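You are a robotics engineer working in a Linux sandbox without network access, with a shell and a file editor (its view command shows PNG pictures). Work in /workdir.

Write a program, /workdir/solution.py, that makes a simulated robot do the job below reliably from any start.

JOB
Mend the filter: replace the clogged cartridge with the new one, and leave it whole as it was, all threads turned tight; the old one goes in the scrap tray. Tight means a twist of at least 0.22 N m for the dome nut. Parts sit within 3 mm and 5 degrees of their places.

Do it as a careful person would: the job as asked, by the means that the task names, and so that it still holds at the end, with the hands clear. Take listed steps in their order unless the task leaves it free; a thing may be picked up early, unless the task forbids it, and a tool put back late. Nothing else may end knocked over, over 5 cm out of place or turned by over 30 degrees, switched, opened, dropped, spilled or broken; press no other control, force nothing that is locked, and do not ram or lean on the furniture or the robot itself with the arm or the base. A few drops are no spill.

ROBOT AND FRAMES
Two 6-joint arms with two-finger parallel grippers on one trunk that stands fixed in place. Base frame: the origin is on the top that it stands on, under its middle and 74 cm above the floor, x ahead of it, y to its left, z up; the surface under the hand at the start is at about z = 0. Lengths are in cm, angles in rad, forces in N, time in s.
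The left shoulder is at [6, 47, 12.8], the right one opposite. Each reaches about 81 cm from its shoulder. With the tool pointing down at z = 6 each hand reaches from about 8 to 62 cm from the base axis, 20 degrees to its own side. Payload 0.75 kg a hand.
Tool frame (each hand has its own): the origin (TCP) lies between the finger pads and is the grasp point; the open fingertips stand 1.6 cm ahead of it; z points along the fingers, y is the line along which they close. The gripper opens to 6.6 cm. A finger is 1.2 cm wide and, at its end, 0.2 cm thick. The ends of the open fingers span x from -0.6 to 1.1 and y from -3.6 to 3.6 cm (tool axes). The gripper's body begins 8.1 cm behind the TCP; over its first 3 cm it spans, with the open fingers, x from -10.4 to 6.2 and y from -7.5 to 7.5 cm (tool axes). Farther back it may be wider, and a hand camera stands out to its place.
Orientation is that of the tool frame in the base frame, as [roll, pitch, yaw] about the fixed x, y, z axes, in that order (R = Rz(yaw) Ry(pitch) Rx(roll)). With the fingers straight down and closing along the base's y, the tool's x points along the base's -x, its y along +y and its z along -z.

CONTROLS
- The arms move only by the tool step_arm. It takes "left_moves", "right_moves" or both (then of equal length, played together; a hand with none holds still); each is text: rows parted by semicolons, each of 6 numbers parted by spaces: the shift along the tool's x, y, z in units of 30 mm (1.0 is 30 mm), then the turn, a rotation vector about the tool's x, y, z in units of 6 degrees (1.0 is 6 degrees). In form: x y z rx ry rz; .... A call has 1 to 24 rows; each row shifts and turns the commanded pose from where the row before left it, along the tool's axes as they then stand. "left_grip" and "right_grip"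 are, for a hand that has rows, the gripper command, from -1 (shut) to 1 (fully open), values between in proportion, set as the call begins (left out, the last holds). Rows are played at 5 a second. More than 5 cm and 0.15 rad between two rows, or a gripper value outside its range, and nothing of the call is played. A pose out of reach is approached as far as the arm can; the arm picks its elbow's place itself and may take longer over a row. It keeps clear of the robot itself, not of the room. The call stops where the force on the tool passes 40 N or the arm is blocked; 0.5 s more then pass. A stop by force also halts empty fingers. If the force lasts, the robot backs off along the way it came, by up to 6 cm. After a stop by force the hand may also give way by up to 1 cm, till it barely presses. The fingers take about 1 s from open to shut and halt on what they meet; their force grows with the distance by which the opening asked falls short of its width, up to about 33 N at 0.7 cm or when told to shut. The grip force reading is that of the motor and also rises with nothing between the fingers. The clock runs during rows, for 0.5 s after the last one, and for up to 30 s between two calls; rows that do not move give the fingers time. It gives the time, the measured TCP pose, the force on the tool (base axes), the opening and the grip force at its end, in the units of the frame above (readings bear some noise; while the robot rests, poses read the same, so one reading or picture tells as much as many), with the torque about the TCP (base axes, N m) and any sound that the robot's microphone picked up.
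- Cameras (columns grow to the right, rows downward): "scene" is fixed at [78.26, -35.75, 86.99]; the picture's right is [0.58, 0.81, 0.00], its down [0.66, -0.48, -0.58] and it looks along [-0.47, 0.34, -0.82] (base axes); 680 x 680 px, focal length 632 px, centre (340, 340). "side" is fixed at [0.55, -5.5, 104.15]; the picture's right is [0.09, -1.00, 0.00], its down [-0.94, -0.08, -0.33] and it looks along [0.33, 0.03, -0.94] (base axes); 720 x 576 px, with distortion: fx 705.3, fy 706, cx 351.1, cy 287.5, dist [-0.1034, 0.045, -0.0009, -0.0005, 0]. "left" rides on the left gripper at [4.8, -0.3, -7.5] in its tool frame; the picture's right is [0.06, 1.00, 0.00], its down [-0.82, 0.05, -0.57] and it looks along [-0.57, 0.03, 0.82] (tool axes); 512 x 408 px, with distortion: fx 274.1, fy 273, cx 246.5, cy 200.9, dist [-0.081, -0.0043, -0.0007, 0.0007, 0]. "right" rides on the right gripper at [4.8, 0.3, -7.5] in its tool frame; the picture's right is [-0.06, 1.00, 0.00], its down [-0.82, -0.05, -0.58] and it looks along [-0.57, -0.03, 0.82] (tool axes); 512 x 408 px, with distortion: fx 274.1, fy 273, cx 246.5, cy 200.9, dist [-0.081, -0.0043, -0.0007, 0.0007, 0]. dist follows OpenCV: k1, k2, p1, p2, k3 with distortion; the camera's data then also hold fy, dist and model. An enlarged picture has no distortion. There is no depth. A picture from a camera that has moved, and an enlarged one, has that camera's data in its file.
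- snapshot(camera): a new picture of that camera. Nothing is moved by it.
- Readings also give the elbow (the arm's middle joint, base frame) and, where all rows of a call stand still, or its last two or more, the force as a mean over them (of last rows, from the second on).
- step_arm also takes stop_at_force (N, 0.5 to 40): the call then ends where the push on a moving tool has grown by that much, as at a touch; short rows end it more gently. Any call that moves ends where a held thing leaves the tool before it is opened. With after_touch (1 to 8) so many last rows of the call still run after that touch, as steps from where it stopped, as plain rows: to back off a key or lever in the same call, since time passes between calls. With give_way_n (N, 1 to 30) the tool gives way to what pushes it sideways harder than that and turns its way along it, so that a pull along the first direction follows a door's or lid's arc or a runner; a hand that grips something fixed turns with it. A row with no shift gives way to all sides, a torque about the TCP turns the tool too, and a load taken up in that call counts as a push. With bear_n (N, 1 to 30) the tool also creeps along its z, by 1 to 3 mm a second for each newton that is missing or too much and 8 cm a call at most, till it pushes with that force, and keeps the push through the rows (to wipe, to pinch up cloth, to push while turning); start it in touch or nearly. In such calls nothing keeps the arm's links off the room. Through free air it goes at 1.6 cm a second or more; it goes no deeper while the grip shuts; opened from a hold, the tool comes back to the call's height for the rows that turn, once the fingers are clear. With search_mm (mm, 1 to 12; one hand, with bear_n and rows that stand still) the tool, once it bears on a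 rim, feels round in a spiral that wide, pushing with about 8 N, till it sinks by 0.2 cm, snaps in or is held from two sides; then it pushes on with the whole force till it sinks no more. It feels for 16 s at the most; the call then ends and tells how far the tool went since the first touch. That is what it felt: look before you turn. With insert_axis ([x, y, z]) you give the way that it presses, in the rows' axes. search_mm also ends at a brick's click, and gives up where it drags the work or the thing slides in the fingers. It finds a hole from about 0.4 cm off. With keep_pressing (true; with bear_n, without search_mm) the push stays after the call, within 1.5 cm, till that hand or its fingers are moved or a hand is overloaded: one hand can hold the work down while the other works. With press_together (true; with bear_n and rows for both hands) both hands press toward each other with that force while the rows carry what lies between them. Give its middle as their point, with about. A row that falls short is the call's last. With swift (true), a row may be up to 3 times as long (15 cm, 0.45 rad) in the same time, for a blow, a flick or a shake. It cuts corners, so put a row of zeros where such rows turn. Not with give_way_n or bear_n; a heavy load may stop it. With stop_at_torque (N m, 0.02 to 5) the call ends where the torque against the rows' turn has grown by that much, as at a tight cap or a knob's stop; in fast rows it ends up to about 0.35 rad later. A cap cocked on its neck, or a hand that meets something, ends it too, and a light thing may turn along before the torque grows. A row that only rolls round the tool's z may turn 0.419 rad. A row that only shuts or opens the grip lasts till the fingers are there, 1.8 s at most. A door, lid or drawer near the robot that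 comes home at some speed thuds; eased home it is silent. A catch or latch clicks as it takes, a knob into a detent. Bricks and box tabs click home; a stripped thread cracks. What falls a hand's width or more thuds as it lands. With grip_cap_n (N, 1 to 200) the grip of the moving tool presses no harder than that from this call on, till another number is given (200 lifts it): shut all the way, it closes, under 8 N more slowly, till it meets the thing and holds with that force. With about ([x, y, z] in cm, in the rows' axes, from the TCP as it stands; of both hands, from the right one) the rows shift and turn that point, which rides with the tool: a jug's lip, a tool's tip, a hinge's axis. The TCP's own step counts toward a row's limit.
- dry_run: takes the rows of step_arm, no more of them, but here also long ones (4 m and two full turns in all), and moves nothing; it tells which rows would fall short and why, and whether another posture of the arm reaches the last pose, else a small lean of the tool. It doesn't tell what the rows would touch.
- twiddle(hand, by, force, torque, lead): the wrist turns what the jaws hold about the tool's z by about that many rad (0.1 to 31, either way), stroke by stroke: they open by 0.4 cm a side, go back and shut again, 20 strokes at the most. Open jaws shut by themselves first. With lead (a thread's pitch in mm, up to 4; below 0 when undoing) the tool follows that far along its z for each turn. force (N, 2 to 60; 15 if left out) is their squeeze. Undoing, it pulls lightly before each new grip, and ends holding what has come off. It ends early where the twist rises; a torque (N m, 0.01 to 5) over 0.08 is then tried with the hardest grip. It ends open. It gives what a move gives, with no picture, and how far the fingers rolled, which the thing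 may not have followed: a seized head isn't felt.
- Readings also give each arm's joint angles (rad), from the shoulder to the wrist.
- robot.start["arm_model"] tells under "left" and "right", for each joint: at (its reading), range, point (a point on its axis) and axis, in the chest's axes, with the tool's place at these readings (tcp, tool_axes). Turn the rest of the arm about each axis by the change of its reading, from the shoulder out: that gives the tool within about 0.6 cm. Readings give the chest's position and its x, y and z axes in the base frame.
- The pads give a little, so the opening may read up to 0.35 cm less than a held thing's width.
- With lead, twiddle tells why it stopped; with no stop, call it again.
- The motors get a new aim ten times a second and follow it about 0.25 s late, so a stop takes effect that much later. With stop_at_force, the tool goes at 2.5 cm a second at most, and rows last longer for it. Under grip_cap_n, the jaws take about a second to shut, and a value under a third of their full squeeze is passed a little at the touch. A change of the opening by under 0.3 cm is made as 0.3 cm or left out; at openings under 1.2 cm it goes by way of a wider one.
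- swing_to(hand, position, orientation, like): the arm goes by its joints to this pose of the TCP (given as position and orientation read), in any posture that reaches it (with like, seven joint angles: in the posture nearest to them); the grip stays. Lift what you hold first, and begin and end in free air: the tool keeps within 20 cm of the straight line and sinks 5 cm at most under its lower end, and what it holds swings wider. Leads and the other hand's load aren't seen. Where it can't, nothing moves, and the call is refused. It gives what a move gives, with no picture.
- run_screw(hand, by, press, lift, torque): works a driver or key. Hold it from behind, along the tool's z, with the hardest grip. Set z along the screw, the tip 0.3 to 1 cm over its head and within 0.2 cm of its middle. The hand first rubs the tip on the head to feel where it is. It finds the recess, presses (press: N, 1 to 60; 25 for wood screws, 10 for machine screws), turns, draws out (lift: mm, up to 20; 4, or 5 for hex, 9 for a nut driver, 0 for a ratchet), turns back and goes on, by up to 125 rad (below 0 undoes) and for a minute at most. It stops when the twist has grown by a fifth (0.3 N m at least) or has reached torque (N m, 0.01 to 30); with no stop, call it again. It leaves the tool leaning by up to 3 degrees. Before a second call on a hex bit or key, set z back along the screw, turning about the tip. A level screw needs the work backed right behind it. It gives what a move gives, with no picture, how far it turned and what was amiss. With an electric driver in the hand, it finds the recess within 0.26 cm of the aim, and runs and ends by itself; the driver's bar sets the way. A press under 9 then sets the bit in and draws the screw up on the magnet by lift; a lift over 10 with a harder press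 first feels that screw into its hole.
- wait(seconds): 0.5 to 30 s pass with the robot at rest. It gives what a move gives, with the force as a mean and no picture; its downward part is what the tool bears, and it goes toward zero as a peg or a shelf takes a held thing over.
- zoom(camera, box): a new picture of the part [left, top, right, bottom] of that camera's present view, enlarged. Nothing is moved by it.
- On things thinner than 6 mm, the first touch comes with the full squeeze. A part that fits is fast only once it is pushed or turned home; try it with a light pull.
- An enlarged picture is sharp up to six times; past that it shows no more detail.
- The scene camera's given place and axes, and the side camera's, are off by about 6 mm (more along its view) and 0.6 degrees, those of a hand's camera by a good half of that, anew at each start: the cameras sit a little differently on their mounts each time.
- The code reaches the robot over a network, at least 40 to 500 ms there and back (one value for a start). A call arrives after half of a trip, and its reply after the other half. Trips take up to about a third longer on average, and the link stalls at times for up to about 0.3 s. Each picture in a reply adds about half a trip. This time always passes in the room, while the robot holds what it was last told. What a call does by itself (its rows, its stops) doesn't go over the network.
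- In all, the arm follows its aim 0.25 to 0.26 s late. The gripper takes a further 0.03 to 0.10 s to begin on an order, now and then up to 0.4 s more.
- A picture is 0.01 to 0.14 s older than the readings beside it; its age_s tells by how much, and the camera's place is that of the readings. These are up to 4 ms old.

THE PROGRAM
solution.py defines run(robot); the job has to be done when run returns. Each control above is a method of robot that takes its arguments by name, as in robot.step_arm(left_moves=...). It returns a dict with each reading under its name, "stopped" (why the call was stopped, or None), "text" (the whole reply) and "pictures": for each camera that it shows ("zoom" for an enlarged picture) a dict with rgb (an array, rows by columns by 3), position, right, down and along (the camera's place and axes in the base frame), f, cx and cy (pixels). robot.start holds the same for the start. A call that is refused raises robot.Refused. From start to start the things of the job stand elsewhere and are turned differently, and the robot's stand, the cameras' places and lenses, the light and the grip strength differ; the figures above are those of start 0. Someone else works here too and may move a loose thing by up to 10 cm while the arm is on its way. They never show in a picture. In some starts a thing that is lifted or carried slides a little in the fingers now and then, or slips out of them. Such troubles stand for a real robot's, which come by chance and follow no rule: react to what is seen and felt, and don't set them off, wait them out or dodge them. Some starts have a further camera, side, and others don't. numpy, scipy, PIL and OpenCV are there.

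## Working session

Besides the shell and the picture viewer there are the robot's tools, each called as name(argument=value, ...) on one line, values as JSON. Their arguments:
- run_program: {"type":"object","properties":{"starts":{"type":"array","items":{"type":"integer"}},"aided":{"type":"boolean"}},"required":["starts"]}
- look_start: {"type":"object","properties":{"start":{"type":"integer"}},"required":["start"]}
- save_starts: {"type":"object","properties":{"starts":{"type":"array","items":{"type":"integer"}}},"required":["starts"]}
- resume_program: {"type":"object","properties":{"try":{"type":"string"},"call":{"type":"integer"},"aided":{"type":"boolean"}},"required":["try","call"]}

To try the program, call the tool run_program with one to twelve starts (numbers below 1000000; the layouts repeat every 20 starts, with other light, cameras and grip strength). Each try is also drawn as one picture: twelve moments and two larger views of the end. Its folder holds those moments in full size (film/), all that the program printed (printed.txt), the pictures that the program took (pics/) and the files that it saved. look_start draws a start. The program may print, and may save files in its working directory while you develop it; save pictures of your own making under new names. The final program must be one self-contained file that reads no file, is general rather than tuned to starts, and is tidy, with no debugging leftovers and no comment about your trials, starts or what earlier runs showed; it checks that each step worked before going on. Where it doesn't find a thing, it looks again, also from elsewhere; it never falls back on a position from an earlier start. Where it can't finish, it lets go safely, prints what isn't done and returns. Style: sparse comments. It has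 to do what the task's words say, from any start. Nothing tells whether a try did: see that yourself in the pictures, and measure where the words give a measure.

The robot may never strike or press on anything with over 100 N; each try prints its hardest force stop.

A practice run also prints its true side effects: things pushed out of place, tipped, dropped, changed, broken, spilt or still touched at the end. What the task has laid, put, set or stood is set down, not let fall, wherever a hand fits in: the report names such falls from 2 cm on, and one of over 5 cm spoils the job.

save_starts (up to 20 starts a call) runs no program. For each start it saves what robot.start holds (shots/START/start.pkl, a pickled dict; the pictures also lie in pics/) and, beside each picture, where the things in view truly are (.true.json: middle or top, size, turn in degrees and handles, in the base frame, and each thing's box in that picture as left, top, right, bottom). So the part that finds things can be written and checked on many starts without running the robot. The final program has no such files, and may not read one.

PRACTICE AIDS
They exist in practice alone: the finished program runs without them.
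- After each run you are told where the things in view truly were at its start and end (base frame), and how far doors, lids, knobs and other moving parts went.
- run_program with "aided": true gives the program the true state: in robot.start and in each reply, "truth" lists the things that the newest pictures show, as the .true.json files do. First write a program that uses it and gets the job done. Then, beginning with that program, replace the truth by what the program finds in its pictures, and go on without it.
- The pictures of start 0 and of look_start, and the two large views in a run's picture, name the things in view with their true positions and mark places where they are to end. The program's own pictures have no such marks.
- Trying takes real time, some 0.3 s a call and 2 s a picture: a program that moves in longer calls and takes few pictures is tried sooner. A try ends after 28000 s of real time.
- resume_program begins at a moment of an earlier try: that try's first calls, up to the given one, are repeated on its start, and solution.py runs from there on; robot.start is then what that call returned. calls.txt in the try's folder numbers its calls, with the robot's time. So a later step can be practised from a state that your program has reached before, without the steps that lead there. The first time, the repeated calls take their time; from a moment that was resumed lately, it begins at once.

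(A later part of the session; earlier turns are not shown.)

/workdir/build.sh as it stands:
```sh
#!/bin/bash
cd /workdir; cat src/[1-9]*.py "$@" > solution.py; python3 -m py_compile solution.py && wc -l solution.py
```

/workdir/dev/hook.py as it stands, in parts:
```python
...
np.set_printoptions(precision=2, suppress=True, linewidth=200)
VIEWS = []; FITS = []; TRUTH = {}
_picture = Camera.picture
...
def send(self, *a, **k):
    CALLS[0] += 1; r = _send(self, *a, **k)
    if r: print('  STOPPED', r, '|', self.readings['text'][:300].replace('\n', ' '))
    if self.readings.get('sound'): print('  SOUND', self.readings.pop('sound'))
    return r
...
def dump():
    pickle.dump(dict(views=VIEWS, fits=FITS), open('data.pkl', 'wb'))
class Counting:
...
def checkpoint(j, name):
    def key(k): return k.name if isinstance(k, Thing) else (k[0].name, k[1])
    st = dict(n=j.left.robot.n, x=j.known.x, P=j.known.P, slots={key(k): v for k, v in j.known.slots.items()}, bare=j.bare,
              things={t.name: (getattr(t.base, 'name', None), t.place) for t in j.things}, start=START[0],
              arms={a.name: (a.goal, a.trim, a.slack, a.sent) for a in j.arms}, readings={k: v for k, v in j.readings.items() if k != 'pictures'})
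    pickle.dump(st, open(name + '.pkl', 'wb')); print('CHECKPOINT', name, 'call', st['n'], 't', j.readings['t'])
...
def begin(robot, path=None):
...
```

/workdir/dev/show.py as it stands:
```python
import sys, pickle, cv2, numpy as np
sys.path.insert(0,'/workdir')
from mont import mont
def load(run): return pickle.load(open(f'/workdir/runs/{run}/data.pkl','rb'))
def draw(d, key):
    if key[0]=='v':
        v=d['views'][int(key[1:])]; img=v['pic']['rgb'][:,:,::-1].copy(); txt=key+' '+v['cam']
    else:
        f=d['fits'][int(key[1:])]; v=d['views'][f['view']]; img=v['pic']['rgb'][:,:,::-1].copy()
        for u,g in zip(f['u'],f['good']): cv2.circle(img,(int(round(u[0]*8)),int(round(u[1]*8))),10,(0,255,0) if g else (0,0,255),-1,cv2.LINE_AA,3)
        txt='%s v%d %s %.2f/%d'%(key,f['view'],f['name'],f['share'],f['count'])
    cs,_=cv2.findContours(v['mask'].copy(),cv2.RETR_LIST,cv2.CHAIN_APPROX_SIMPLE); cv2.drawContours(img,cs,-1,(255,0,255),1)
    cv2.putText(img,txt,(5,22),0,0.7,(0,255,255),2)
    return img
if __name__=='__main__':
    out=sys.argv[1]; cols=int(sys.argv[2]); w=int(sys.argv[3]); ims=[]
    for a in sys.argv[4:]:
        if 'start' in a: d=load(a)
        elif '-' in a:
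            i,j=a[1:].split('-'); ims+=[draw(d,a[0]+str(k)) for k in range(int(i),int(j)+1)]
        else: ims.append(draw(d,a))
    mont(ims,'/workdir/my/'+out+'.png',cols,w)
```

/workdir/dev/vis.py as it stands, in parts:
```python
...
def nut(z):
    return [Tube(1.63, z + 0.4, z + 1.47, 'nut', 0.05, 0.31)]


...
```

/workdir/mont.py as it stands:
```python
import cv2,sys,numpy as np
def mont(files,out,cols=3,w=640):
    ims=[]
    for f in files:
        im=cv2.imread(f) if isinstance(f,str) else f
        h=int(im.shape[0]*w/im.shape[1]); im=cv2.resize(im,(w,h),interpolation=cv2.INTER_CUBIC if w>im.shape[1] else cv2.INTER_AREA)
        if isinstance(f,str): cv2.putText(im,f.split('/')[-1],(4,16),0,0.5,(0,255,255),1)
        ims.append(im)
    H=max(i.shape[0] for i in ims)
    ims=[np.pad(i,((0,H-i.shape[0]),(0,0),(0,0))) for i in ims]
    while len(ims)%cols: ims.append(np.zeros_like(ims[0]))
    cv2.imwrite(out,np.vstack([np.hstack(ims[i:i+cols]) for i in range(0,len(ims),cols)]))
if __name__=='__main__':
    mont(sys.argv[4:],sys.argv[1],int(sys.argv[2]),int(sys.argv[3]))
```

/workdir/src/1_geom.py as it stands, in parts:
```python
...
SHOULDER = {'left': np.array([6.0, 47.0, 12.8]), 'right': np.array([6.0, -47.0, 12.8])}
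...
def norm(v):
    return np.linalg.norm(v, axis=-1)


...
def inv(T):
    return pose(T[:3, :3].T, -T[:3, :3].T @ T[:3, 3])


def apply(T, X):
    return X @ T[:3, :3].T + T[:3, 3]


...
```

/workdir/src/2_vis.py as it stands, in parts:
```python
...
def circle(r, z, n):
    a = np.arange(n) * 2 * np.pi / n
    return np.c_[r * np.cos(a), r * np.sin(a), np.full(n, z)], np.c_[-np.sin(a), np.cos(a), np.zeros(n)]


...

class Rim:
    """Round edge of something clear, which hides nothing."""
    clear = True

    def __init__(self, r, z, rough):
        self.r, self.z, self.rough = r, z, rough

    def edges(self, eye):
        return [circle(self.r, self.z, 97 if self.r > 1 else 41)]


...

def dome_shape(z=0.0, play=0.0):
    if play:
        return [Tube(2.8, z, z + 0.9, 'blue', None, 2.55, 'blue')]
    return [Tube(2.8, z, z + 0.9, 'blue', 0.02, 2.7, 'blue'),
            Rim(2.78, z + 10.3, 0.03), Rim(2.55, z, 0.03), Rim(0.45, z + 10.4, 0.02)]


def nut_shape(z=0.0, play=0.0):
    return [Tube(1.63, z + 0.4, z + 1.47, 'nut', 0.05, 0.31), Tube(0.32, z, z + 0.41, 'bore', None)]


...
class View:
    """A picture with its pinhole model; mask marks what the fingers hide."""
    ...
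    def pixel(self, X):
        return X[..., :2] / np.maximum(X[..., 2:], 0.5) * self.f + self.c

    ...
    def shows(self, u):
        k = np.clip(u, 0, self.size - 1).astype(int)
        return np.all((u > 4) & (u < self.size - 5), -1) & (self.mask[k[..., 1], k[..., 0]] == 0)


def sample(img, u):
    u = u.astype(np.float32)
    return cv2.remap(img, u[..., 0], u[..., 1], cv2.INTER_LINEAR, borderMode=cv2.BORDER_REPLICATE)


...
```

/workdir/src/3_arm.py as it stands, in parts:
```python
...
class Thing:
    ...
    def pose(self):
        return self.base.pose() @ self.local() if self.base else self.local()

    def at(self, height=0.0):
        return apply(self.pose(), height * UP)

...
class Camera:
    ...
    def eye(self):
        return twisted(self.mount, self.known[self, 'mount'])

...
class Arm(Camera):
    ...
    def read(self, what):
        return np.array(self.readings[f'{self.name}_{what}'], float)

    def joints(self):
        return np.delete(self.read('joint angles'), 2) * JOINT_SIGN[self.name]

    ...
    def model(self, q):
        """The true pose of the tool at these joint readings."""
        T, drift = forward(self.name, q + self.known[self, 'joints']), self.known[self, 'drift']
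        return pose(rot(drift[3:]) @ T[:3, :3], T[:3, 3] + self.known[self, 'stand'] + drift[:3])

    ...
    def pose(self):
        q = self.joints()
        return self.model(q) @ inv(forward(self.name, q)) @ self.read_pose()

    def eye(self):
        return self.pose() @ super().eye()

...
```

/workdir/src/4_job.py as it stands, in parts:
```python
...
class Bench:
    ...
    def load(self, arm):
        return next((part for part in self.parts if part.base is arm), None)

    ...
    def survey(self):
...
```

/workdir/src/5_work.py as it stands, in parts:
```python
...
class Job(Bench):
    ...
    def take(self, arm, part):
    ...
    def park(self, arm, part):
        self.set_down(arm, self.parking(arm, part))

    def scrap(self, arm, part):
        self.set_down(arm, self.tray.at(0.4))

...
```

run_program(starts=[17,3], aided=true)

```text
start 17: the program crashed; ended at 218 s after 110 calls; force stops 0; side effects: wf bowl is still touched; picture: runs/013_start17/film.png
truly, at the start (base frame, cm): filter head middle [31.5, -8.2, 8.0], turned -67.0 degrees; new cartridge middle [27.1, 14.2, 4.0], turned -102.0 degrees; pressure disc middle [31.5, -8.2, 13.4], turned -67.0 degrees; filter dome middle [31.5, -8.2, 9.4], turned -67.0 degrees; dome nut middle [31.5, -8.2, 15.4], turned -67.0 degrees; clogged cartridge middle [31.5, -8.2, 8.8], turned -67.0 degrees; scrap top [30.1, -31.6, 0.4], turned -122.0 degrees; scrap tray middle [30.1, -31.6, 1.8], turned -122.0 degrees; filter leaflet middle [53.4, 21.9, 13.3], turned -87.0 degrees
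truly, at the end (base frame, cm): filter head middle [31.4, -8.2, 8.0], turned -66.0 degrees; new cartridge middle [27.1, 14.2, 4.0], turned -102.0 degrees; pressure disc middle [31.4, -8.2, 13.4], turned -66.0 degrees; filter dome middle [31.4, -8.2, 22.4], turned -66.0 degrees; dome nut middle [14.8, -18.4, 0.8], turned 91.0 degrees; clogged cartridge middle [31.4, -8.2, 8.8], turned -66.0 degrees; scrap top [30.1, -31.6, 0.4], turned -122.0 degrees; scrap tray middle [30.1, -31.6, 1.8], turned -122.0 degrees; filter leaflet middle [53.4, 21.9, 13.3], turned -87.0 degrees
F [ -7. -11.  -5.]
  t158 v18 f12 right filter head ok 0.87/333 jump [-0.07  0.01 -0.01] at [31.8  -7.83  7.95] tilt 0.0 true [31.4, -8.2, 8.0] 0
  settle right [31.8  -7.83 17.24] calls 3 err [ 0.07 -0.01 -0.02] deg [0.  0.  0.4] F [ 9. 12.  1.]
  t170 v19 f13 right dome nut ok 1.00/110 jump [0.01 0.02 0.05] at [31.72 -7.85 17.76] tilt 0.7 true [31.4, -8.3, 17.7] 1
CHECKPOINT nut call 85 t 170.1
  t178 v20 f14 right dome nut ok 1.00/113 jump [0.   0.   0.01] at [ 15.03 -17.91   5.63] tilt 0.4 true [14.8, -18.4, 5.5] 1
  settle right [ 14.98 -18.04   3.13] calls 2 err [ 0.04 -0.11  0.08] deg [0.2 0.3 0.5] F [ 1. -0.  4.]
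  t189 v21 f15 right dome nut ok 0.86/127 jump [-0.11 -0.01  0.07] at [ 15.06 -17.94   0.75] tilt 0.0 true [14.8, -18.4, 0.8] 0
  t195 v22 f16 right filter head ok 0.97/225 jump [-0.22  0.06 -0.03] at [31.99 -7.97  7.95] tilt 0.0 true [31.4, -8.2, 8.0] 0
  settle right [31.49 -8.34 24.38] calls 0 err [-0.12  0.01 -0.25] deg [-0.4 -0.6 -0.3] F [ -5. -10.  -4.]
  settle right [31.49 -8.34 17.38] calls 1 err [-0.11  0.01 -0.09] deg [0.2 0.  0.2] F [0. 1. 4.]
  t198 v23 f17 right filter head ok 0.98/221 jump [-0.04  0.03 -0.03] at [31.99 -7.97  7.95] tilt 0.0 true [31.4, -8.2, 8.0] 0
  settle right [31.5  -8.33 17.38] calls 0 err [-0.14  0.   -0.05] deg [ 0.  -0.   0.4] F [0. 1. 4.]
  settle right [31.5  -8.33 13.38] calls 4 err [ 0.01 -0.05 -0.01] deg [-0.  -0.   0.4] F [ 0. -0. -6.]
  t206 v24 f18 right filter head ok 0.98/182 jump [-0.02  0.01 -0.01] at [31.99 -7.97  7.95] tilt 0.0 true [31.4, -8.2, 8.0] 0
  settle right [31.5  -8.33 13.38] calls 0 err [-0.06 -0.02  0.01] deg [-0.1 -0.1  0.4] F [ 0. -0. -6.]
  t217 v25 f19 right dome NO 0.57/214 jump [-0. -0.  0.] at [31.85 -8.03 22.31] tilt 0.1 true [31.4, -8.2, 22.4] 0
  t217 v25 f20 right dome NO 0.56/212 jump [-0. -0.  0.] at [31.85 -8.03 22.31] tilt 0.1 true [31.4, -8.2, 22.4] 0
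Traceback (most recent call last):
  File "solution.py", line 1094, in run
    j.take(j.right, p); j.park(j.right, p)
    ~~~~~~^^^^^^^^^^^^
  File "solution.py", line 943, in take
    self.inspect(arm)
    ~~~~~~~~~~~~^^^^^
  File "solution.py", line 932, in inspect
    raise Setback(f'the {part.name} does not lie well in the fingers')
<run_path>.Setback: the dome does not lie well in the fingers

start 3: the program crashed; ended at 211 s after 126 calls; force stops 0; side effects: wf bowl is still touched; picture: runs/013_start3/film.png
truly, at the start (base frame, cm): filter head middle [34.6, 0.0, 8.0], turned -96.0 degrees; new cartridge middle [33.5, 20.9, 4.0], turned -96.0 degrees; pressure disc middle [34.6, 0.0, 13.4], turned -96.0 degrees; filter dome middle [34.6, 0.0, 9.4], turned -96.0 degrees; dome nut middle [34.6, 0.0, 15.4], turned -96.0 degrees; clogged cartridge middle [34.6, 0.0, 8.8], turned -96.0 degrees; scrap top [39.0, -21.4, 0.4], turned -100.0 degrees; scrap tray middle [39.0, -21.4, 1.8], turned -100.0 degrees; filter leaflet middle [52.2, 33.5, 13.3], turned -97.0 degrees
truly, at the end (base frame, cm): filter head middle [34.4, 0.0, 8.0], turned -97.0 degrees; new cartridge middle [33.5, 20.9, 4.0], turned -96.0 degrees; pressure disc middle [34.3, -0.1, 13.4], turned -94.0 degrees; filter dome middle [34.1, 0.0, 22.3], turned 157.0 degrees; dome nut middle [22.7, 13.7, 0.8], turned 14.0 degrees; clogged cartridge middle [34.4, 0.0, 8.8], turned -97.0 degrees; scrap top [39.0, -21.4, 0.4], turned -100.0 degrees; scrap tray middle [39.0, -21.4, 1.8], turned -100.0 degrees; filter leaflet middle [52.2, 33.5, 13.3], turned -97.0 degrees
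5] deg [-0.  -0.1 -0. ] F [-5.  9. -3.]
  t140 v18 f12 left filter head ok 0.89/341 jump [-0.06 -0.01 -0.01] at [34.93  0.21  7.95] tilt 0.0 true [34.4, 0.0, 8.0] 0
  settle left [34.92  0.22 17.24] calls 3 err [-0.03  0.02 -0.08] deg [ 0.2 -0.1 -0.2] F [  6. -11.  -0.]
  t150 v19 f13 left dome nut ok 0.89/101 jump [0.01 0.05 0.22] at [35.07  0.22 17.92] tilt 2.5 true [34.6, -0.1, 17.9] 4
CHECKPOINT nut call 94 t 150.4
  t157 v20 f14 left dome nut ok 0.81/91 jump [ 0.01 -0.03  0.04] at [23.03 13.79  5.73] tilt 0.7 true [22.6, 13.5, 5.7] 2
  settle left [23.   13.97  3.16] calls 2 err [-0.11  0.1  -0.03] deg [-0.  -0.3 -0. ] F [-3.  3.  1.]
  t166 v21 f15 left dome nut ok 0.95/140 jump [ 0.05 -0.04  0.03] at [23.01 13.94  0.75] tilt 0.0 true [22.7, 13.7, 0.8] 0
  t188 v22 f16 right filter head ok 1.00/247 jump [-1.12 -0.19  0.03] at [34.66  0.01  7.95] tilt 0.0 true [34.4, 0.0, 8.0] 0
  settle right [34.17 -0.39 24.36] calls 1 err [ 0.07 -0.   -0.39] deg [-0.3 -0.7 -0. ] F [ 7. 16.  4.]
  settle right [34.17 -0.39 17.36] calls 1 err [-0.09  0.03 -0.09] deg [-0.  -0.2 -0. ] F [1. 3. 5.]
  t192 v23 f17 right filter head ok 1.00/208 jump [0.01 0.03 0.04] at [34.63  0.01  7.95] tilt 0.0 true [34.4, 0.0, 8.0] 0
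  settle right [34.14 -0.39 17.36] calls 0 err [-0.2   0.02 -0.12] deg [-0.1 -0.4 -0.1] F [1. 3. 5.]
  settle right [34.14 -0.39 13.36] calls 1 err [-0.04  0.04 -0.07] deg [ 0.1 -0.4 -0.2] F [1. 2. 4.]
  t196 v24 f18 right filter head ok 0.97/165 jump [-0.01 -0.02  0.02] at [34.61 -0.01  7.95] tilt 0.0 true [34.4, 0.0, 8.0] 0
  settle right [34.11 -0.41 13.36] calls 6 err [0.05 0.01 0.17] deg [-0.1 -0.1  0.2] F [ 1. -1. -6.]
  t211 v25 f19 right dome NO 0.55/208 jump [ 0. -0.  0.] at [34.24 -0.03 22.28] tilt 0.0 true [34.1, 0.0, 22.3] 0
  t211 v25 f20 right dome NO 0.55/208 jump [ 0. -0.  0.] at [34.24 -0.03 22.28] tilt 0.0 true [34.1, 0.0, 22.3] 0
Traceback (most recent call last):
  File "solution.py", line 1094, in run
    j.take(j.right, p); j.park(j.right, p)
    ~~~~~~^^^^^^^^^^^^
  File "solution.py", line 943, in take
    self.inspect(arm)
    ~~~~~~~~~~~~^^^^^
  File "solution.py", line 932, in inspect
    raise Setback(f'the {part.name} does not lie well in the fingers')
<run_path>.Setback: the dome does not lie well in the fingers
```

```bash
cd /workdir; head -42 runs/013_start3/printed.txt | cut -c1-150; python3 dev/show.py a1 3 640 013_start3 f6 f12 f13 f15 f18 f19 013_start17 f13 f18 f19
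```

```text
  t22 v2 f1 left filter head ok 0.91/427 jump [ 0.34 -1.03 -0.18] at [35.32  0.76  7.95] tilt 0.0 true [34.6, 0.0, 8.0] 0
  t22 v3 f2 left new cartridge ok 0.99/245 jump [-0.1   0.13  0.08] at [33.75 21.47  4.  ] tilt 0.0 true [33.5, 20.9, 4.0] 0
  t43 v10 f4 left filter head ok 0.95/328 jump [-0.56 -0.04  0.01] at [34.94  0.22  7.95] tilt 0.0 true [34.6, 0.0, 8.0] 0
  settle left [34.93  0.22 23.7 ] calls 1 err [ 0.13 -0.11 -0.6 ] deg [ 0.1 -0.4  0. ] F [  8. -12.   6.]
  settle left [34.93  0.22 19.2 ] calls 1 err [ 0.12 -0.01 -0.44] deg [ 0.3 -0.5 -0. ] F [-11.  17.  -7.]
  t46 v11 f5 left filter head ok 0.91/354 jump [0.01 0.03 0.01] at [34.94  0.22  7.95] tilt 0.0 true [34.6, 0.0, 8.0] 0
  settle left [34.94  0.23 19.2 ] calls 2 err [ 0.    0.01 -0.38] deg [ 0.1 -0.7  0.1] F [ 12. -20.   6.]
  settle left [34.94  0.23 16.7 ] calls 6 err [-0.09  0.03  0.31] deg [-0.1  0.1 -0.2] F [-6.  9. -2.]
  t56 v12 f6 left filter head ok 0.89/343 jump [0.02 0.04 0.03] at [34.95  0.23  7.95] tilt 0.0 true [34.6, 0.0, 8.0] 0
  settle left [34.95  0.23 16.7 ] calls 2 err [-0.02  0.03  0.04] deg [ 0.3 -0.3  0.2] F [-10.  18.  -6.]
  t69 v13 f7 left filter head ok 0.88/333 jump [-0.02  0.09  0.08] at [34.95  0.25  7.95] tilt 0.0 true [34.6, 0.0, 8.0] 0
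  settle left [34.95  0.25 16.79] calls 2 err [ 0.03  0.05 -0.02] deg [ 0.  -0.1 -0.1] F [ 14. -21.   6.]
  t81 v14 f8 left filter head ok 0.90/344 jump [-0.11 -0.05  0.  ] at [34.94  0.22  7.95] tilt 0.0 true [34.4, 0.0, 8.0] 0
  settle left [34.94  0.23 16.88] calls 6 err [-0.1  -0.   -0.11] deg [-0.1 -0.3  0.1] F [ 1. -3. -3.]
  t97 v15 f9 left filter head ok 0.90/350 jump [-0.12 -0.01  0.01] at [34.94  0.22  7.95] tilt 0.0 true [34.4, 0.0, 8.0] 0
  settle left [34.93  0.22 16.97] calls 6 err [-0.12 -0.06  0.5 ] deg [-0.1  0.3  0.1] F [-7. 12. -6.]
  t114 v16 f10 left filter head ok 0.89/341 jump [-0.09  0.   -0.  ] at [34.93  0.22  7.95] tilt 0.0 true [34.4, 0.0, 8.0] 0
  settle left [34.93  0.22 17.06] calls 2 err [ 0.02  0.03 -0.09] deg [-0.   0.1 -0.1] F [-6. 10. -4.]
  t126 v17 f11 left filter head ok 0.90/347 jump [-0.05 -0.03  0.  ] at [34.93  0.21  7.95] tilt 0.0 true [34.4, 0.0, 8.0] 0
  settle left [34.92  0.22 17.15] calls 5 err [-0.05 -0.01 -0.05] deg [-0.  -0.1 -0. ] F [-5.  9. -3.]
  t140 v18 f12 left filter head ok 0.89/341 jump [-0.06 -0.01 -0.01] at [34.93  0.21  7.95] tilt 0.0 true [34.4, 0.0, 8.0] 0
  settle left [34.92  0.22 17.24] calls 3 err [-0.03  0.02 -0.08] deg [ 0.2 -0.1 -0.2] F [  6. -11.  -0.]
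  t150 v19 f13 left dome nut ok 0.89/101 jump [0.01 0.05 0.22] at [35.07  0.22 17.92] tilt 2.5 true [34.6, -0.1, 17.9] 4
CHECKPOINT nut call 94 t 150.4
  t157 v20 f14 left dome nut ok 0.81/91 jump [ 0.01 -0.03  0.04] at [23.03 13.79  5.73] tilt 0.7 true [22.6, 13.5, 5.7] 2
  settle left [23.   13.97  3.16] calls 2 err [-0.11  0.1  -0.03] deg [-0.  -0.3 -0. ] F [-3.  3.  1.]
  t166 v21 f15 left dome nut ok 0.95/140 jump [ 0.05 -0.04  0.03] at [23.01 13.94  0.75] tilt 0.0 true [22.7, 13.7, 0.8] 0
  t188 v22 f16 right filter head ok 1.00/247 jump [-1.12 -0.19  0.03] at [34.66  0.01  7.95] tilt 0.0 true [34.4, 0.0, 8.0] 0
  settle right [34.17 -0.39 24.36] calls 1 err [ 0.07 -0.   -0.39] deg [-0.3 -0.7 -0. ] F [ 7. 16.  4.]
  settle right [34.17 -0.39 17.36] calls 1 err [-0.09  0.03 -0.09] deg [-0.  -0.2 -0. ] F [1. 3. 5.]
  t192 v23 f17 right filter head ok 1.00/208 jump [0.01 0.03 0.04] at [34.63  0.01  7.95] tilt 0.0 true [34.4, 0.0, 8.0] 0
  settle right [34.14 -0.39 17.36] calls 0 err [-0.2   0.02 -0.12] deg [-0.1 -0.4 -0.1] F [1. 3. 5.]
  settle right [34.14 -0.39 13.36] calls 1 err [-0.04  0.04 -0.07] deg [ 0.1 -0.4 -0.2] F [1. 2. 4.]
  t196 v24 f18 right filter head ok 0.97/165 jump [-0.01 -0.02  0.02] at [34.61 -0.01  7.95] tilt 0.0 true [34.4, 0.0, 8.0] 0
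  settle right [34.11 -0.41 13.36] calls 6 err [0.05 0.01 0.17] deg [-0.1 -0.1  0.2] F [ 1. -1. -6.]
  t211 v25 f19 right dome NO 0.55/208 jump [ 0. -0.  0.] at [34.24 -0.03 22.28] tilt 0.0 true [34.1, 0.0, 22.3] 0
  t211 v25 f20 right dome NO 0.55/208 jump [ 0. -0.  0.] at [34.24 -0.03 22.28] tilt 0.0 true [34.1, 0.0, 22.3] 0
Traceback (most recent call last):
```

View /workdir/my/a1.png

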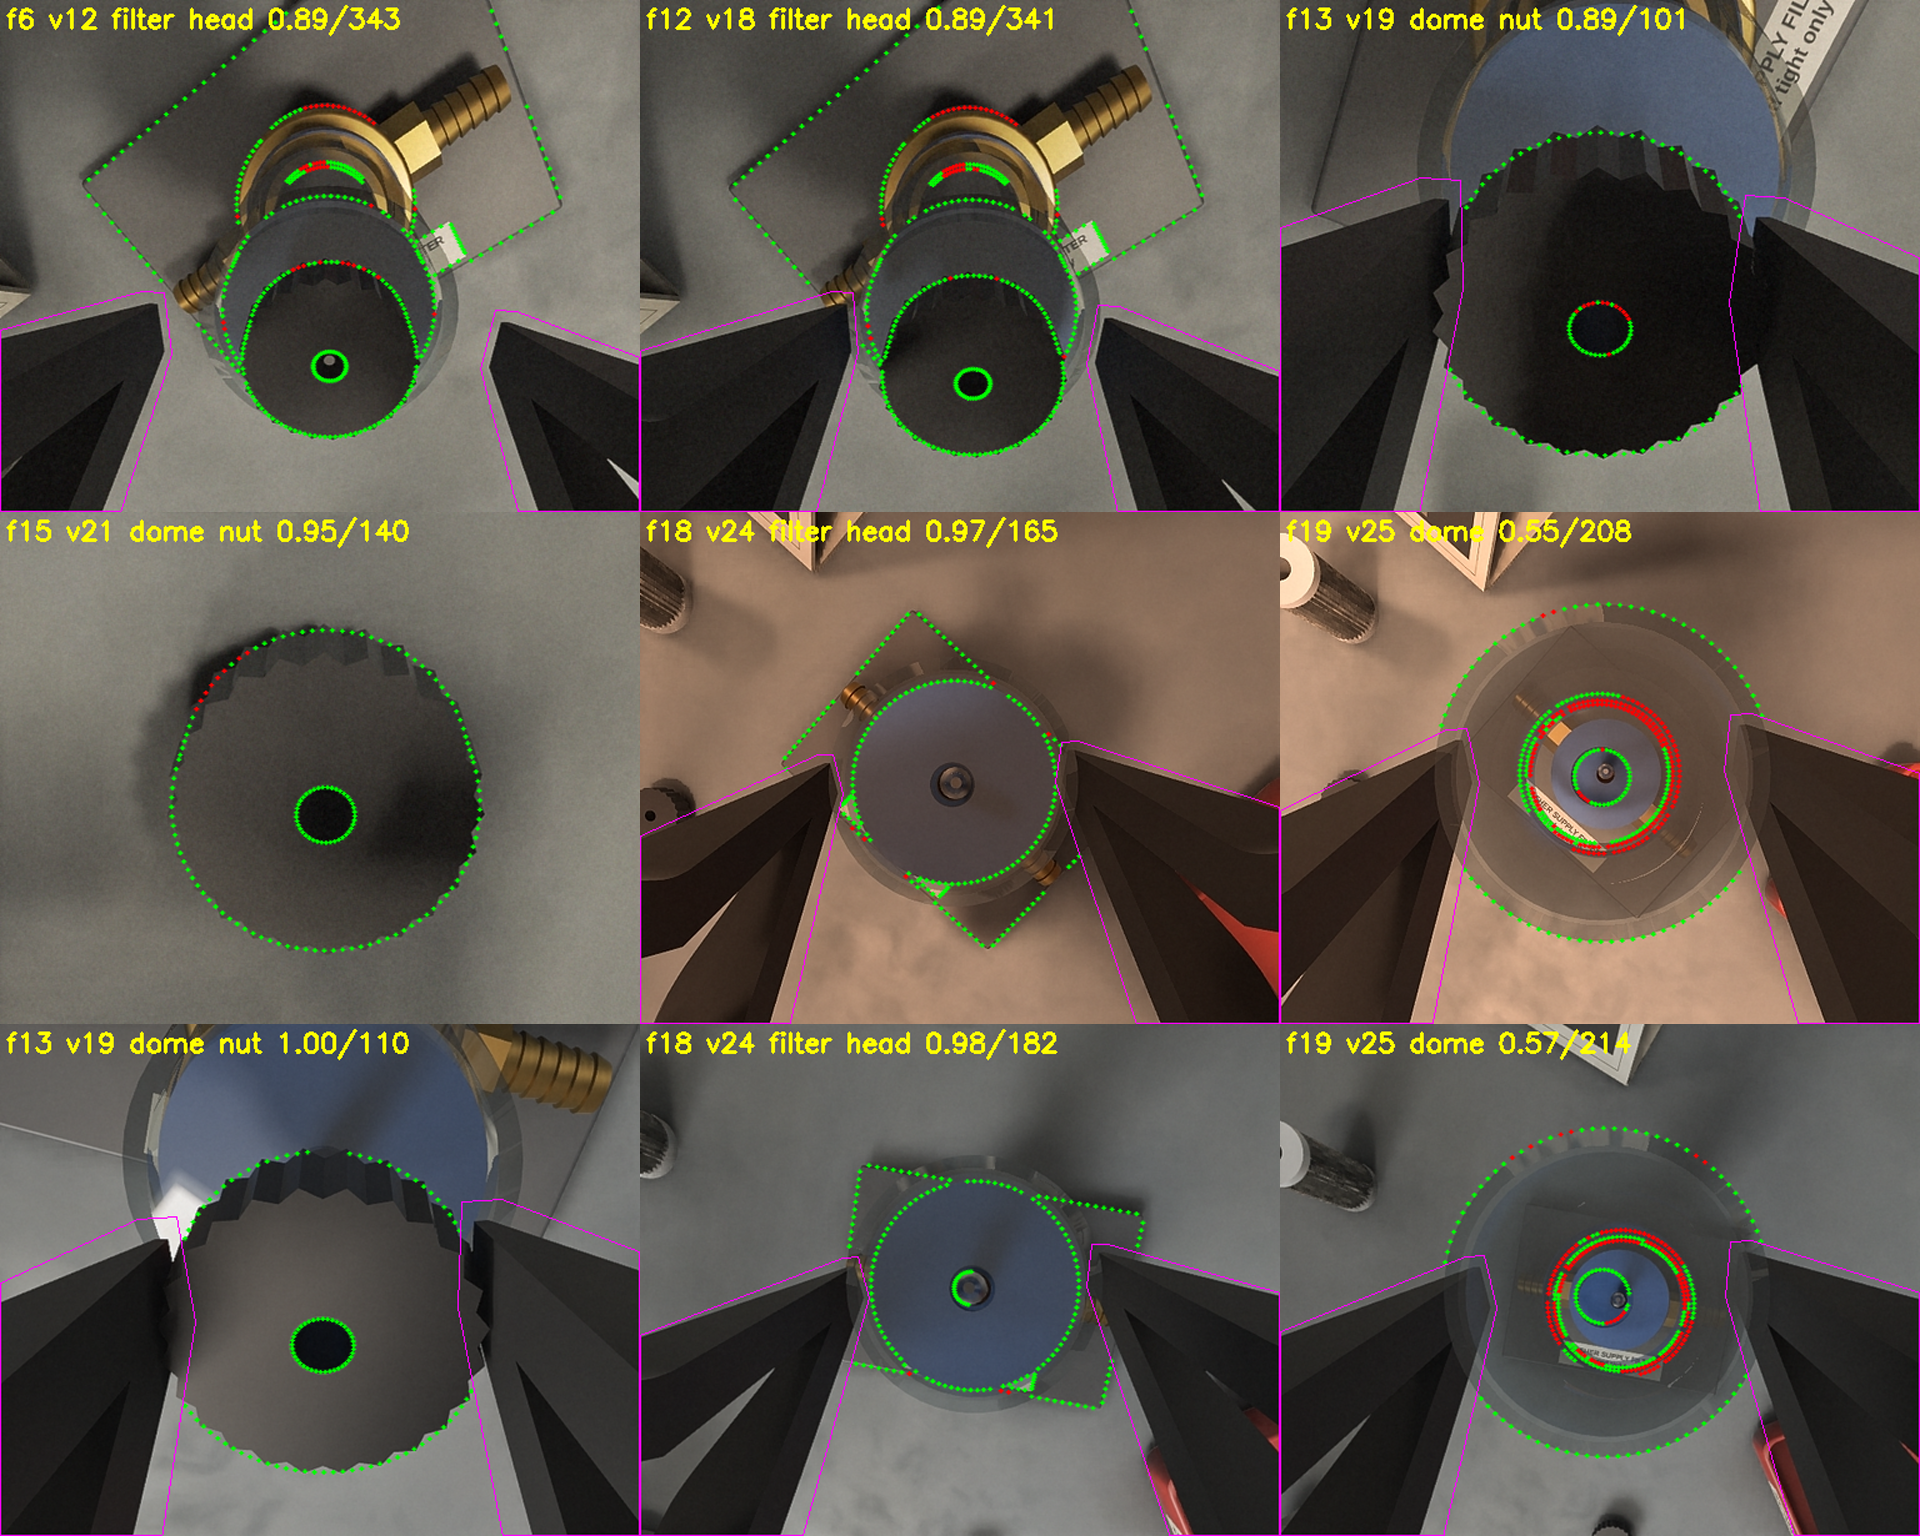

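```bash
cd /workdir && python3 - <<'EOF'
import pickle,cv2,numpy as np
from mont import mont
ims=[]
for r in ('013_start3','013_start17'):
    d=pickle.load(open(f'runs/{r}/data.pkl','rb'))
    im=d['views'][25]['pic']['rgb'][:,:,::-1]; h,w=im.shape[:2]
    im=im[h//2-215:h//2+215,w//2-215:w//2+215].astype(float); ims.append(np.clip((im-20)*2.2,0,255).astype(np.uint8))
    im=d['views'][2]['pic']['rgb'][:,:,::-1]; h,w=im.shape[:2];ims.append(im[h//2-270:h//2+270,w//2-270:w//2+270].copy())
mont(ims,'my/a2.png',2,860)
EOF
```

```text
(no output)
```

View /workdir/my/a2.png

```text
read_image /workdir/my/a2.png failed: ret.returncode=1, ret.stderr=b'convert: the picture is 1720x7984 pixels; each side may be at most 4096\n'
```

```bash
cd /workdir && python3 - <<'EOF'
import pickle,cv2,numpy as np
from mont import mont
ims=[]
for r in ('013_start3','013_start17'):
    d=pickle.load(open(f'runs/{r}/data.pkl','rb'))
    im=d['views'][25]['pic']['rgb'][:,:,::-1]; h,w=im.shape[:2]; print(h,w)
    im=im[h//2-190:h//2+190,w//2-190:w//2+190].astype(float); ims.append(np.clip((im-20)*2.2,0,255).astype(np.uint8))
    im=d['views'][2]['pic']['rgb'][:,:,::-1]; h,w=im.shape[:2];ims.append(im[:,w//2-h//2:w//2+h//2].copy())
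mont(ims,'my/a2.png',2,800)
EOF
```

```text
410 512
410 512
```

View /workdir/my/a2.png

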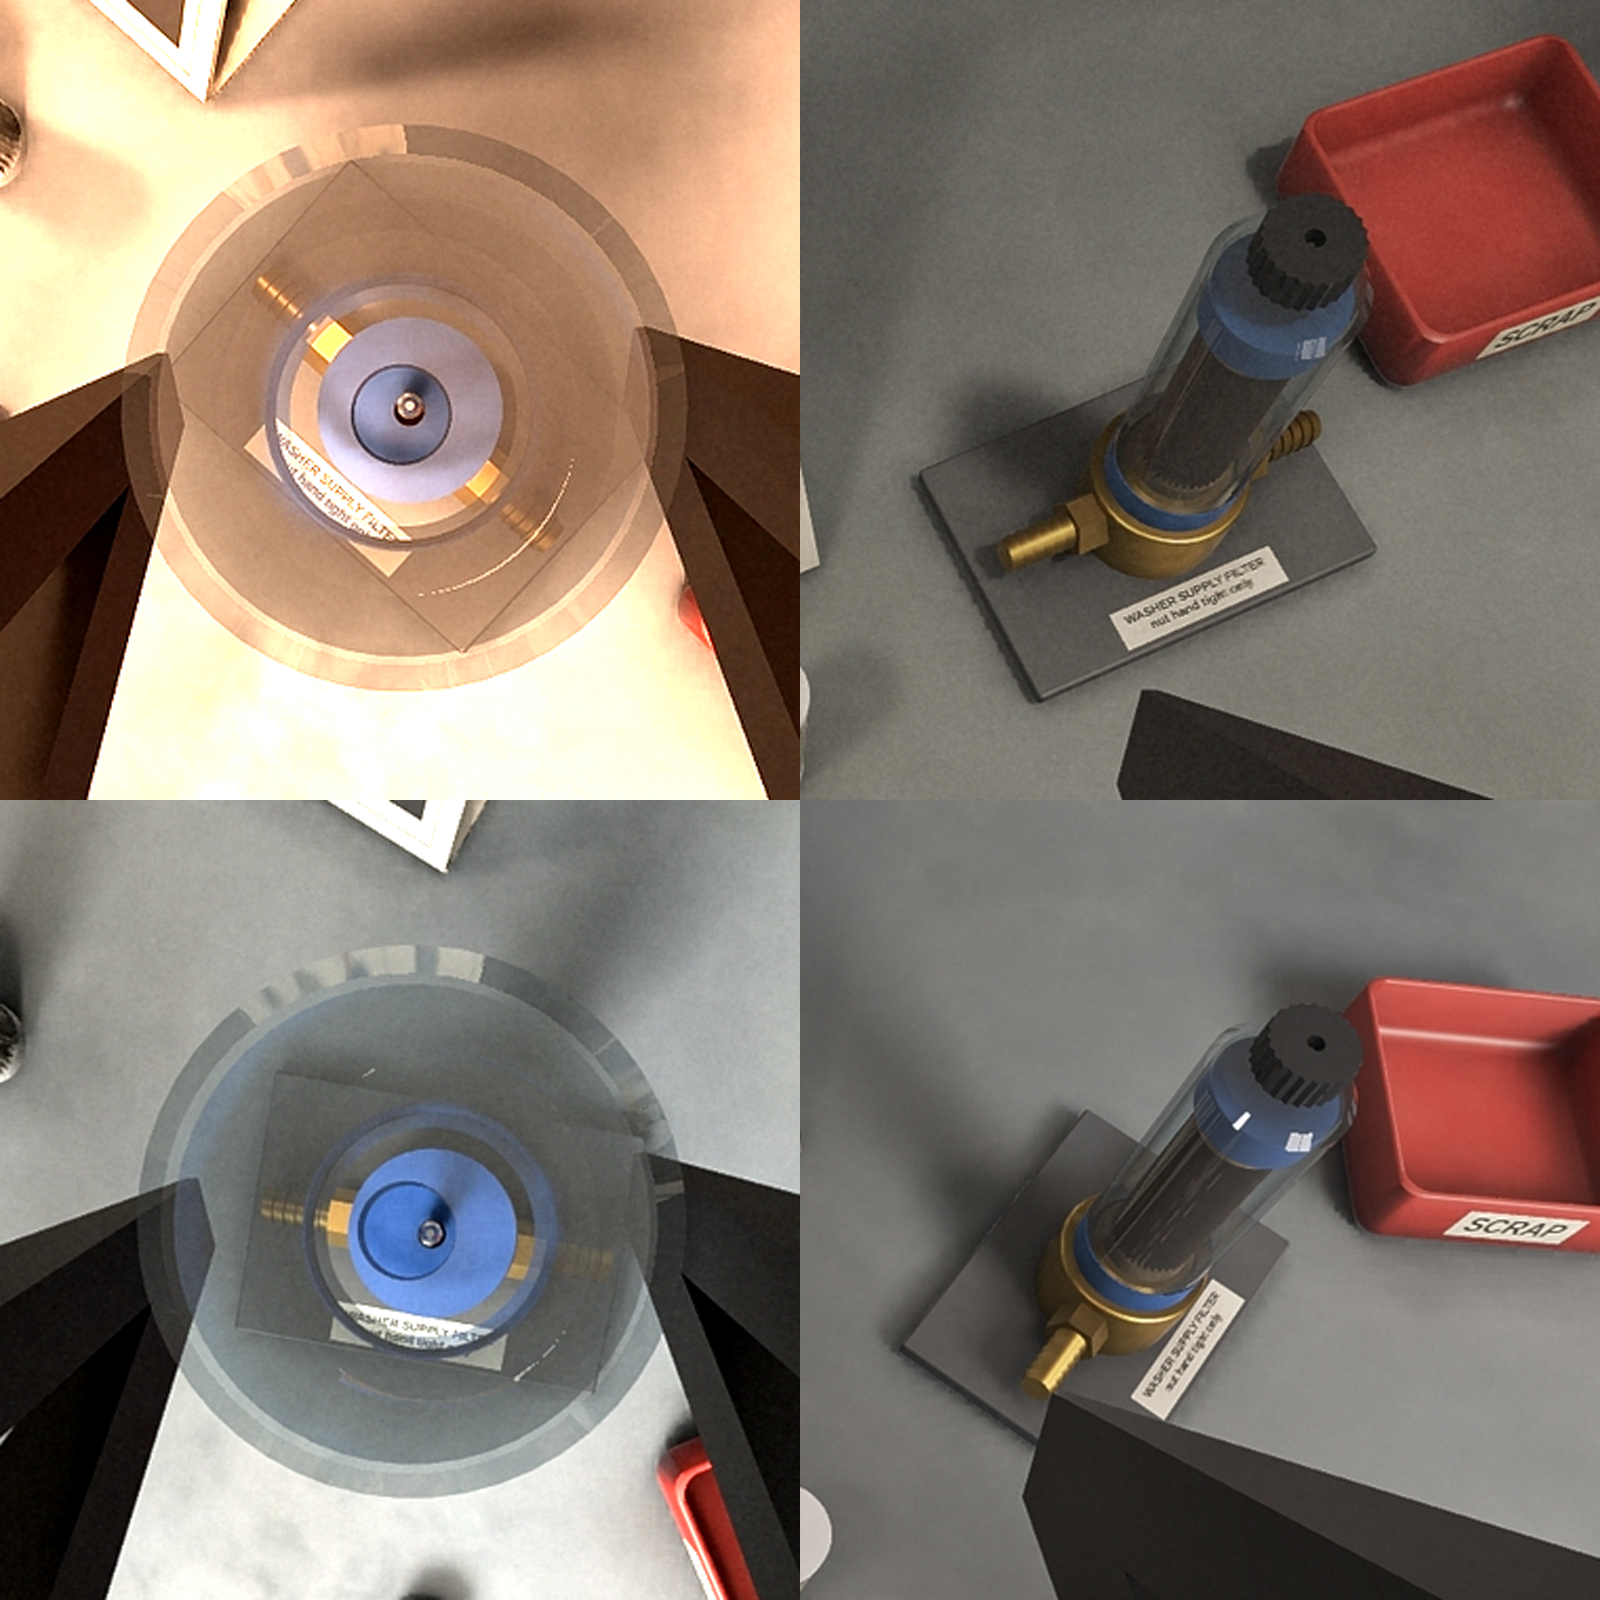

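```bash
cd /workdir && cat > dev/o3.py <<'EOF'
import sys,glob,pickle,time
exec(open('/workdir/src/1_geom.py').read()); exec(open('/workdir/src/2_vis.py').read())
np.set_printoptions(precision=2,suppress=True,linewidth=200)
for r in ('013_start3','013_start17'):
    d=pickle.load(open(f'/workdir/runs/{r}/data.pkl','rb')); f=d['fits'][19]; v=d['views'][f['view']]; view=View(v['pic']); view.mask=v['mask']
    print(inv(f['T'])[:3,3], inv(f['guess'])[:3,3])
    for z,rs in ((10.7,np.arange(0.3,0.6,0.01)),(10.7,np.arange(2.1,2.9,0.02)),(0,np.arange(2.3,3.1,0.025))):
        U=np.array([view.pixel(apply(f['T'],circle(r,z,180)[0])) for r in rs]); ok=view.shows(U).all(0)
        g=np.diff(sample(view.img,U).mean(2)[:,ok],axis=0)
        print(z,' '.join('%.2f:%.1f/%.1f'%(a,b,c) for a,b,c in zip((rs[1:]+rs[:-1])/2,np.median(g,1),np.median(abs(g),1)) if c>0.7))
EOF
python3 dev/o3.py
```

```text
[-0.12  0.01 18.65] [ 0.05  0.11 18.74]
10.7 0.33:-0.1/0.7 0.40:-0.4/0.8 0.41:-0.4/0.7 0.42:-1.0/1.1 0.43:-0.8/1.0 0.44:-0.4/2.7 0.45:2.4/4.7 0.46:4.8/5.9 0.47:4.1/5.2 0.48:3.1/3.7 0.49:3.9/3.9 0.50:4.1/4.1 0.51:2.8/2.8 0.52:1.8/1.8 0.53:1.0/1.0
10.7 2.15:0.7/0.7 2.27:1.2/1.2 2.29:5.0/5.0 2.31:5.9/5.9 2.33:1.3/1.7 2.35:-1.5/2.0 2.37:-3.5/3.7 2.39:-2.3/2.8 2.61:2.9/2.9 2.63:8.0/8.0 2.65:7.6/7.6 2.67:1.7/2.1
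0 2.31:0.1/0.9 2.34:0.1/1.1 2.41:0.1/0.7 2.54:-0.1/1.3 2.56:-0.1/1.4 2.59:-0.1/1.0 2.61:-0.3/1.2 2.64:-0.5/1.4 2.66:-0.5/0.9 2.69:-0.4/0.9 2.71:-0.8/1.2 2.74:-0.8/0.9 2.76:-0.8/0.9
[ 0.57 -0.13 17.81] [ 0.4   0.11 17.85]
10.7 0.34:-0.2/0.8 0.35:-0.4/1.0 0.36:-0.7/1.2 0.37:-1.0/1.5 0.38:-1.3/1.5 0.39:-0.5/1.1 0.40:-0.0/1.7 0.41:0.4/2.3 0.42:0.7/2.8 0.43:1.7/3.5 0.44:3.1/3.5 0.45:2.0/2.5 0.46:1.4/2.0 0.47:0.7/1.3 0.48:0.4/1.0 0.49:0.3/1.1 0.50:0.2/1.1 0.51:0.2/0.9 0.52:0.4/1.1 0.53:0.8/1.5 0.54:0.3/1.6 0.55:-0.0/1.1 0.56:-0.1/1.0
10.7 2.23:0.7/0.7 2.25:0.8/0.8 2.29:1.0/1.0 2.31:0.8/1.2 2.33:0.9/2.2 2.35:0.2/2.7 2.37:-0.7/2.1 2.39:-1.0/1.6 2.59:0.5/1.0 2.61:1.2/1.6 2.63:1.3/2.2 2.65:2.2/2.6 2.67:0.4/0.9
0 2.49:-0.1/0.7 2.51:-0.0/0.9 2.54:-0.1/1.2 2.56:-0.2/1.2 2.59:-0.7/1.4 2.61:-0.6/1.6 2.64:-0.6/1.2 2.66:-0.2/0.8
```

```bash
cd /workdir && python3 - <<'EOF'
s=open('src/2_vis.py').read()
old=s[s.index("def dome_shape("):s.index("def nut_shape(")]
s=s.replace(old,'''def dome_shape(z=0.0, play=0.0):
    rims = [Rim(2.78, z + 10.3, 0.02), Rim(2.33, z + 10.7, 0.04), Rim(0.5, z + 10.35, 0.02), Rim(2.58, z, 0.03)]
    return [Band(2.8, z, z + 0.9, 'blue', 0.02 + play, 2.7, 'blue')] + ([] if play else rims)


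''')
s=s.replace('''class Rim:''','''class Band(Tube):
    """Tube that shows its colour only when seen from the side."""

    def hit(self, eye, d):
        t, material = super().hit(eye, d)
        return np.where((eye[:2] + np.minimum(t, 1e3)[:, None] * d[:, :2]) @ eye[:2] > 2 * self.r ** 2, t, np.inf), material


class Rim:''')
open('src/2_vis.py','w').write(s)
s=open('dev/hook.py').read()
s=s.replace("    if r: print('  STOPPED'","    MOVES.append(dict(arm=self.name, t=self.readings['t'], rows=len(a[0]), sent=self.sent.copy(), goal=self.goal.copy(), q=self.joints(), trim=self.trim.copy(), slack=self.slack.copy(), err=self.pose()[:3, 3] - self.model(self.goal)[:3, 3], F=self.read('ft_force'), M=self.read('ft_torque'), op=self.read('opening')))\n    if r: print('  STOPPED'")
s=s.replace("VIEWS = []; FITS = []","MOVES = []; VIEWS = []; FITS = []").replace("fits=FITS)","fits=FITS, moves=MOVES)")
open('dev/hook.py','w').write(s)
EOF
cat > dev/t2.py <<'EOF'
def run(robot):
    j = begin(robot, '013_start3/nut')
    try:
        near = j.nut.base
        j.park(near, j.nut)
        for p in (j.dome, j.disc):
            j.take(j.right, p); j.park(j.right, p)
        j.take(j.right, j.old); j.scrap(j.right, j.old)
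        j.take(j.left, j.new); checkpoint(j, 'new')
    finally: dump()
EOF
./build.sh dev/hook.py dev/t2.py; sed -n 90,97p runs/013_start3/calls.txt | cut -c1-150
```

```text
1103 solution.py
90 144.1 s step_arm
91 145.2 s step_arm
92 148.8 s step_arm
93 150.4 s step_arm
94 150.5 s zoom
95 151.8 s step_arm
96 154.6 s step_arm
97 156.8 s step_arm
```

```bash
cd /workdir && cat > dev/t2.py <<'EOF'
def run(robot):
    j = begin(robot)
    try:
        j.survey()
        near = min(j.arms, key=lambda a: norm(j.head.at() - SHOULDER[a.name]))
        j.take(near, j.nut); checkpoint(j, 'nut'); j.park(near, j.nut)
        for p in (j.dome, j.disc):
            j.take(j.right, p); j.park(j.right, p)
        j.take(j.right, j.old); j.scrap(j.right, j.old)
        j.take(j.left, j.new); checkpoint(j, 'new')
    finally: dump(); print('.' * 2500)
EOF
sed -i "s/print('.' \* 2500)/print(' ' * 1900)/" dev/t2.py; ./build.sh dev/hook.py dev/t2.py
```

```text
1104 solution.py
```

run_program(starts=[37,16], aided=true)

```text
start 37: the program crashed; ended at 220 s after 129 calls; force stops 0; side effects: wf bowl is still touched; wf bowl does not stay where it was left; picture: runs/014_start37/film.png
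truly, at the start (base frame, cm): filter head middle [31.5, -8.2, 8.0], turned -67.0 degrees; new cartridge middle [27.1, 14.2, 4.0], turned -102.0 degrees; pressure disc middle [31.5, -8.2, 13.4], turned -67.0 degrees; filter dome middle [31.5, -8.2, 9.4], turned -67.0 degrees; dome nut middle [31.5, -8.2, 15.4], turned -67.0 degrees; clogged cartridge middle [31.5, -8.2, 8.8], turned -67.0 degrees; scrap top [30.1, -31.6, 0.4], turned -122.0 degrees; scrap tray middle [30.1, -31.6, 1.8], turned -122.0 degrees; filter leaflet middle [53.4, 21.9, 13.3], turned -87.0 degrees
truly, at the end (base frame, cm): filter head middle [31.3, -8.2, 8.0], turned -65.0 degrees; new cartridge middle [27.1, 14.2, 4.0], turned -102.0 degrees; pressure disc middle [31.3, -8.2, 13.4], turned -65.0 degrees; filter dome middle [58.9, -37.8, 9.9], turned -112.0 degrees; dome nut middle [15.0, -18.1, 0.8], turned 74.0 degrees; clogged cartridge middle [31.3, -8.2, 8.8], turned -65.0 degrees; scrap top [30.1, -31.6, 0.4], turned -122.0 degrees; scrap tray middle [30.1, -31.6, 1.8], turned -122.0 degrees; filter leaflet middle [53.4, 21.9, 13.3], turned -87.0 degrees
                                                                                                                                                                                                                                                                                                                                                                                                                                                                                                                                                                                                                                                                                                                                                                                                                                                                                                                                                                                                                                                                                                                                                                                                                                                                               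                                                                                                                                                                                                                                                                                                                                                                                                                                                                                                          
Traceback (most recent call last):
  File "solution.py", line 1101, in run
    j.take(j.right, p); j.park(j.right, p)
                        ~~~~~~^^^^^^^^^^^^
  File "solution.py", line 997, in park
    self.set_down(arm, self.parking(arm, part))
    ~~~~~~~~~~~~~^^^^^^^^^^^^^^^^^^^^^^^^^^^^^^
  File "solution.py", line 961, in set_down
    self.inspect(arm)
    ~~~~~~~~~~~~^^^^^
  File "solution.py", line 938, in inspect
    raise Setback(f'the {part.name} does not lie well in the fingers')
<run_path>.Setback: the dome does not lie well in the fingers

start 16: the program ran to its end; ended at 335 s after 211 calls; force stops 0; side effects: wf new is still touched; picture: runs/014_start16/film.png
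truly, at the start (base frame, cm): filter head middle [37.1, 0.3, 8.0], turned -102.0 degrees; new cartridge middle [31.7, 23.5, 4.0], turned -118.0 degrees; pressure disc middle [37.1, 0.3, 13.4], turned -102.0 degrees; filter dome middle [37.1, 0.3, 9.4], turned -102.0 degrees; dome nut middle [37.1, 0.3, 15.4], turned -102.0 degrees; clogged cartridge middle [37.1, 0.3, 8.8], turned -102.0 degrees; scrap top [38.4, -21.9, 0.4], turned -69.0 degrees; scrap tray middle [38.4, -21.9, 1.8], turned -69.0 degrees; filter leaflet middle [59.1, 32.4, 13.3], turned -90.0 degrees
truly, at the end (base frame, cm): filter head middle [37.1, 0.3, 8.0], turned -102.0 degrees; new cartridge middle [31.6, 23.4, 6.1], turned -118.0 degrees; pressure disc middle [35.2, -42.0, 0.6], turned -150.0 degrees; filter dome middle [15.4, -16.0, 5.4], turned -177.0 degrees; dome nut middle [21.2, -9.9, 0.8], turned 66.0 degrees; clogged cartridge middle [36.8, -22.4, 4.4], turned -120.0 degrees; scrap top [38.4, -21.9, 0.4], turned -69.0 degrees; filter leaflet middle [59.1, 32.4, 13.3], turned -90.0 degrees; scrap tray middle [38.4, -21.9, 1.8], turned -69.0 degrees
.5, 4.0] 0
  settle left [30.5  23.87 10.87] calls 0 err [-0.05  0.06 -0.01] deg [0.3 0.1 0.2] F [-1. -0.  5.]
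  settle left [30.5  23.87  6.87] calls 1 err [ 0.02 -0.    0.1 ] deg [ 0.2  0.1 -0.1] F [-0. -1.  6.]
  t332 v42 f36 left new cartridge ok 0.78/139 jump [-0.   -0.01 -0.03] at [31.08 23.62  4.  ] tilt 0.0 true [31.7, 23.5, 4.0] 0
  settle left [30.5  23.87  6.87] calls 0 err [0.03 0.03 0.07] deg [0.4 0.3 0. ] F [-0. -1.  6.]
  t335 v43 f37 left new cartridge ok 0.81/112 jump [-0.01 -0.04  0.08] at [31.07 23.64  6.11] tilt 0.0 true [31.6, 23.4, 6.0] 0
CHECKPOINT new call 211 t 334.9
```

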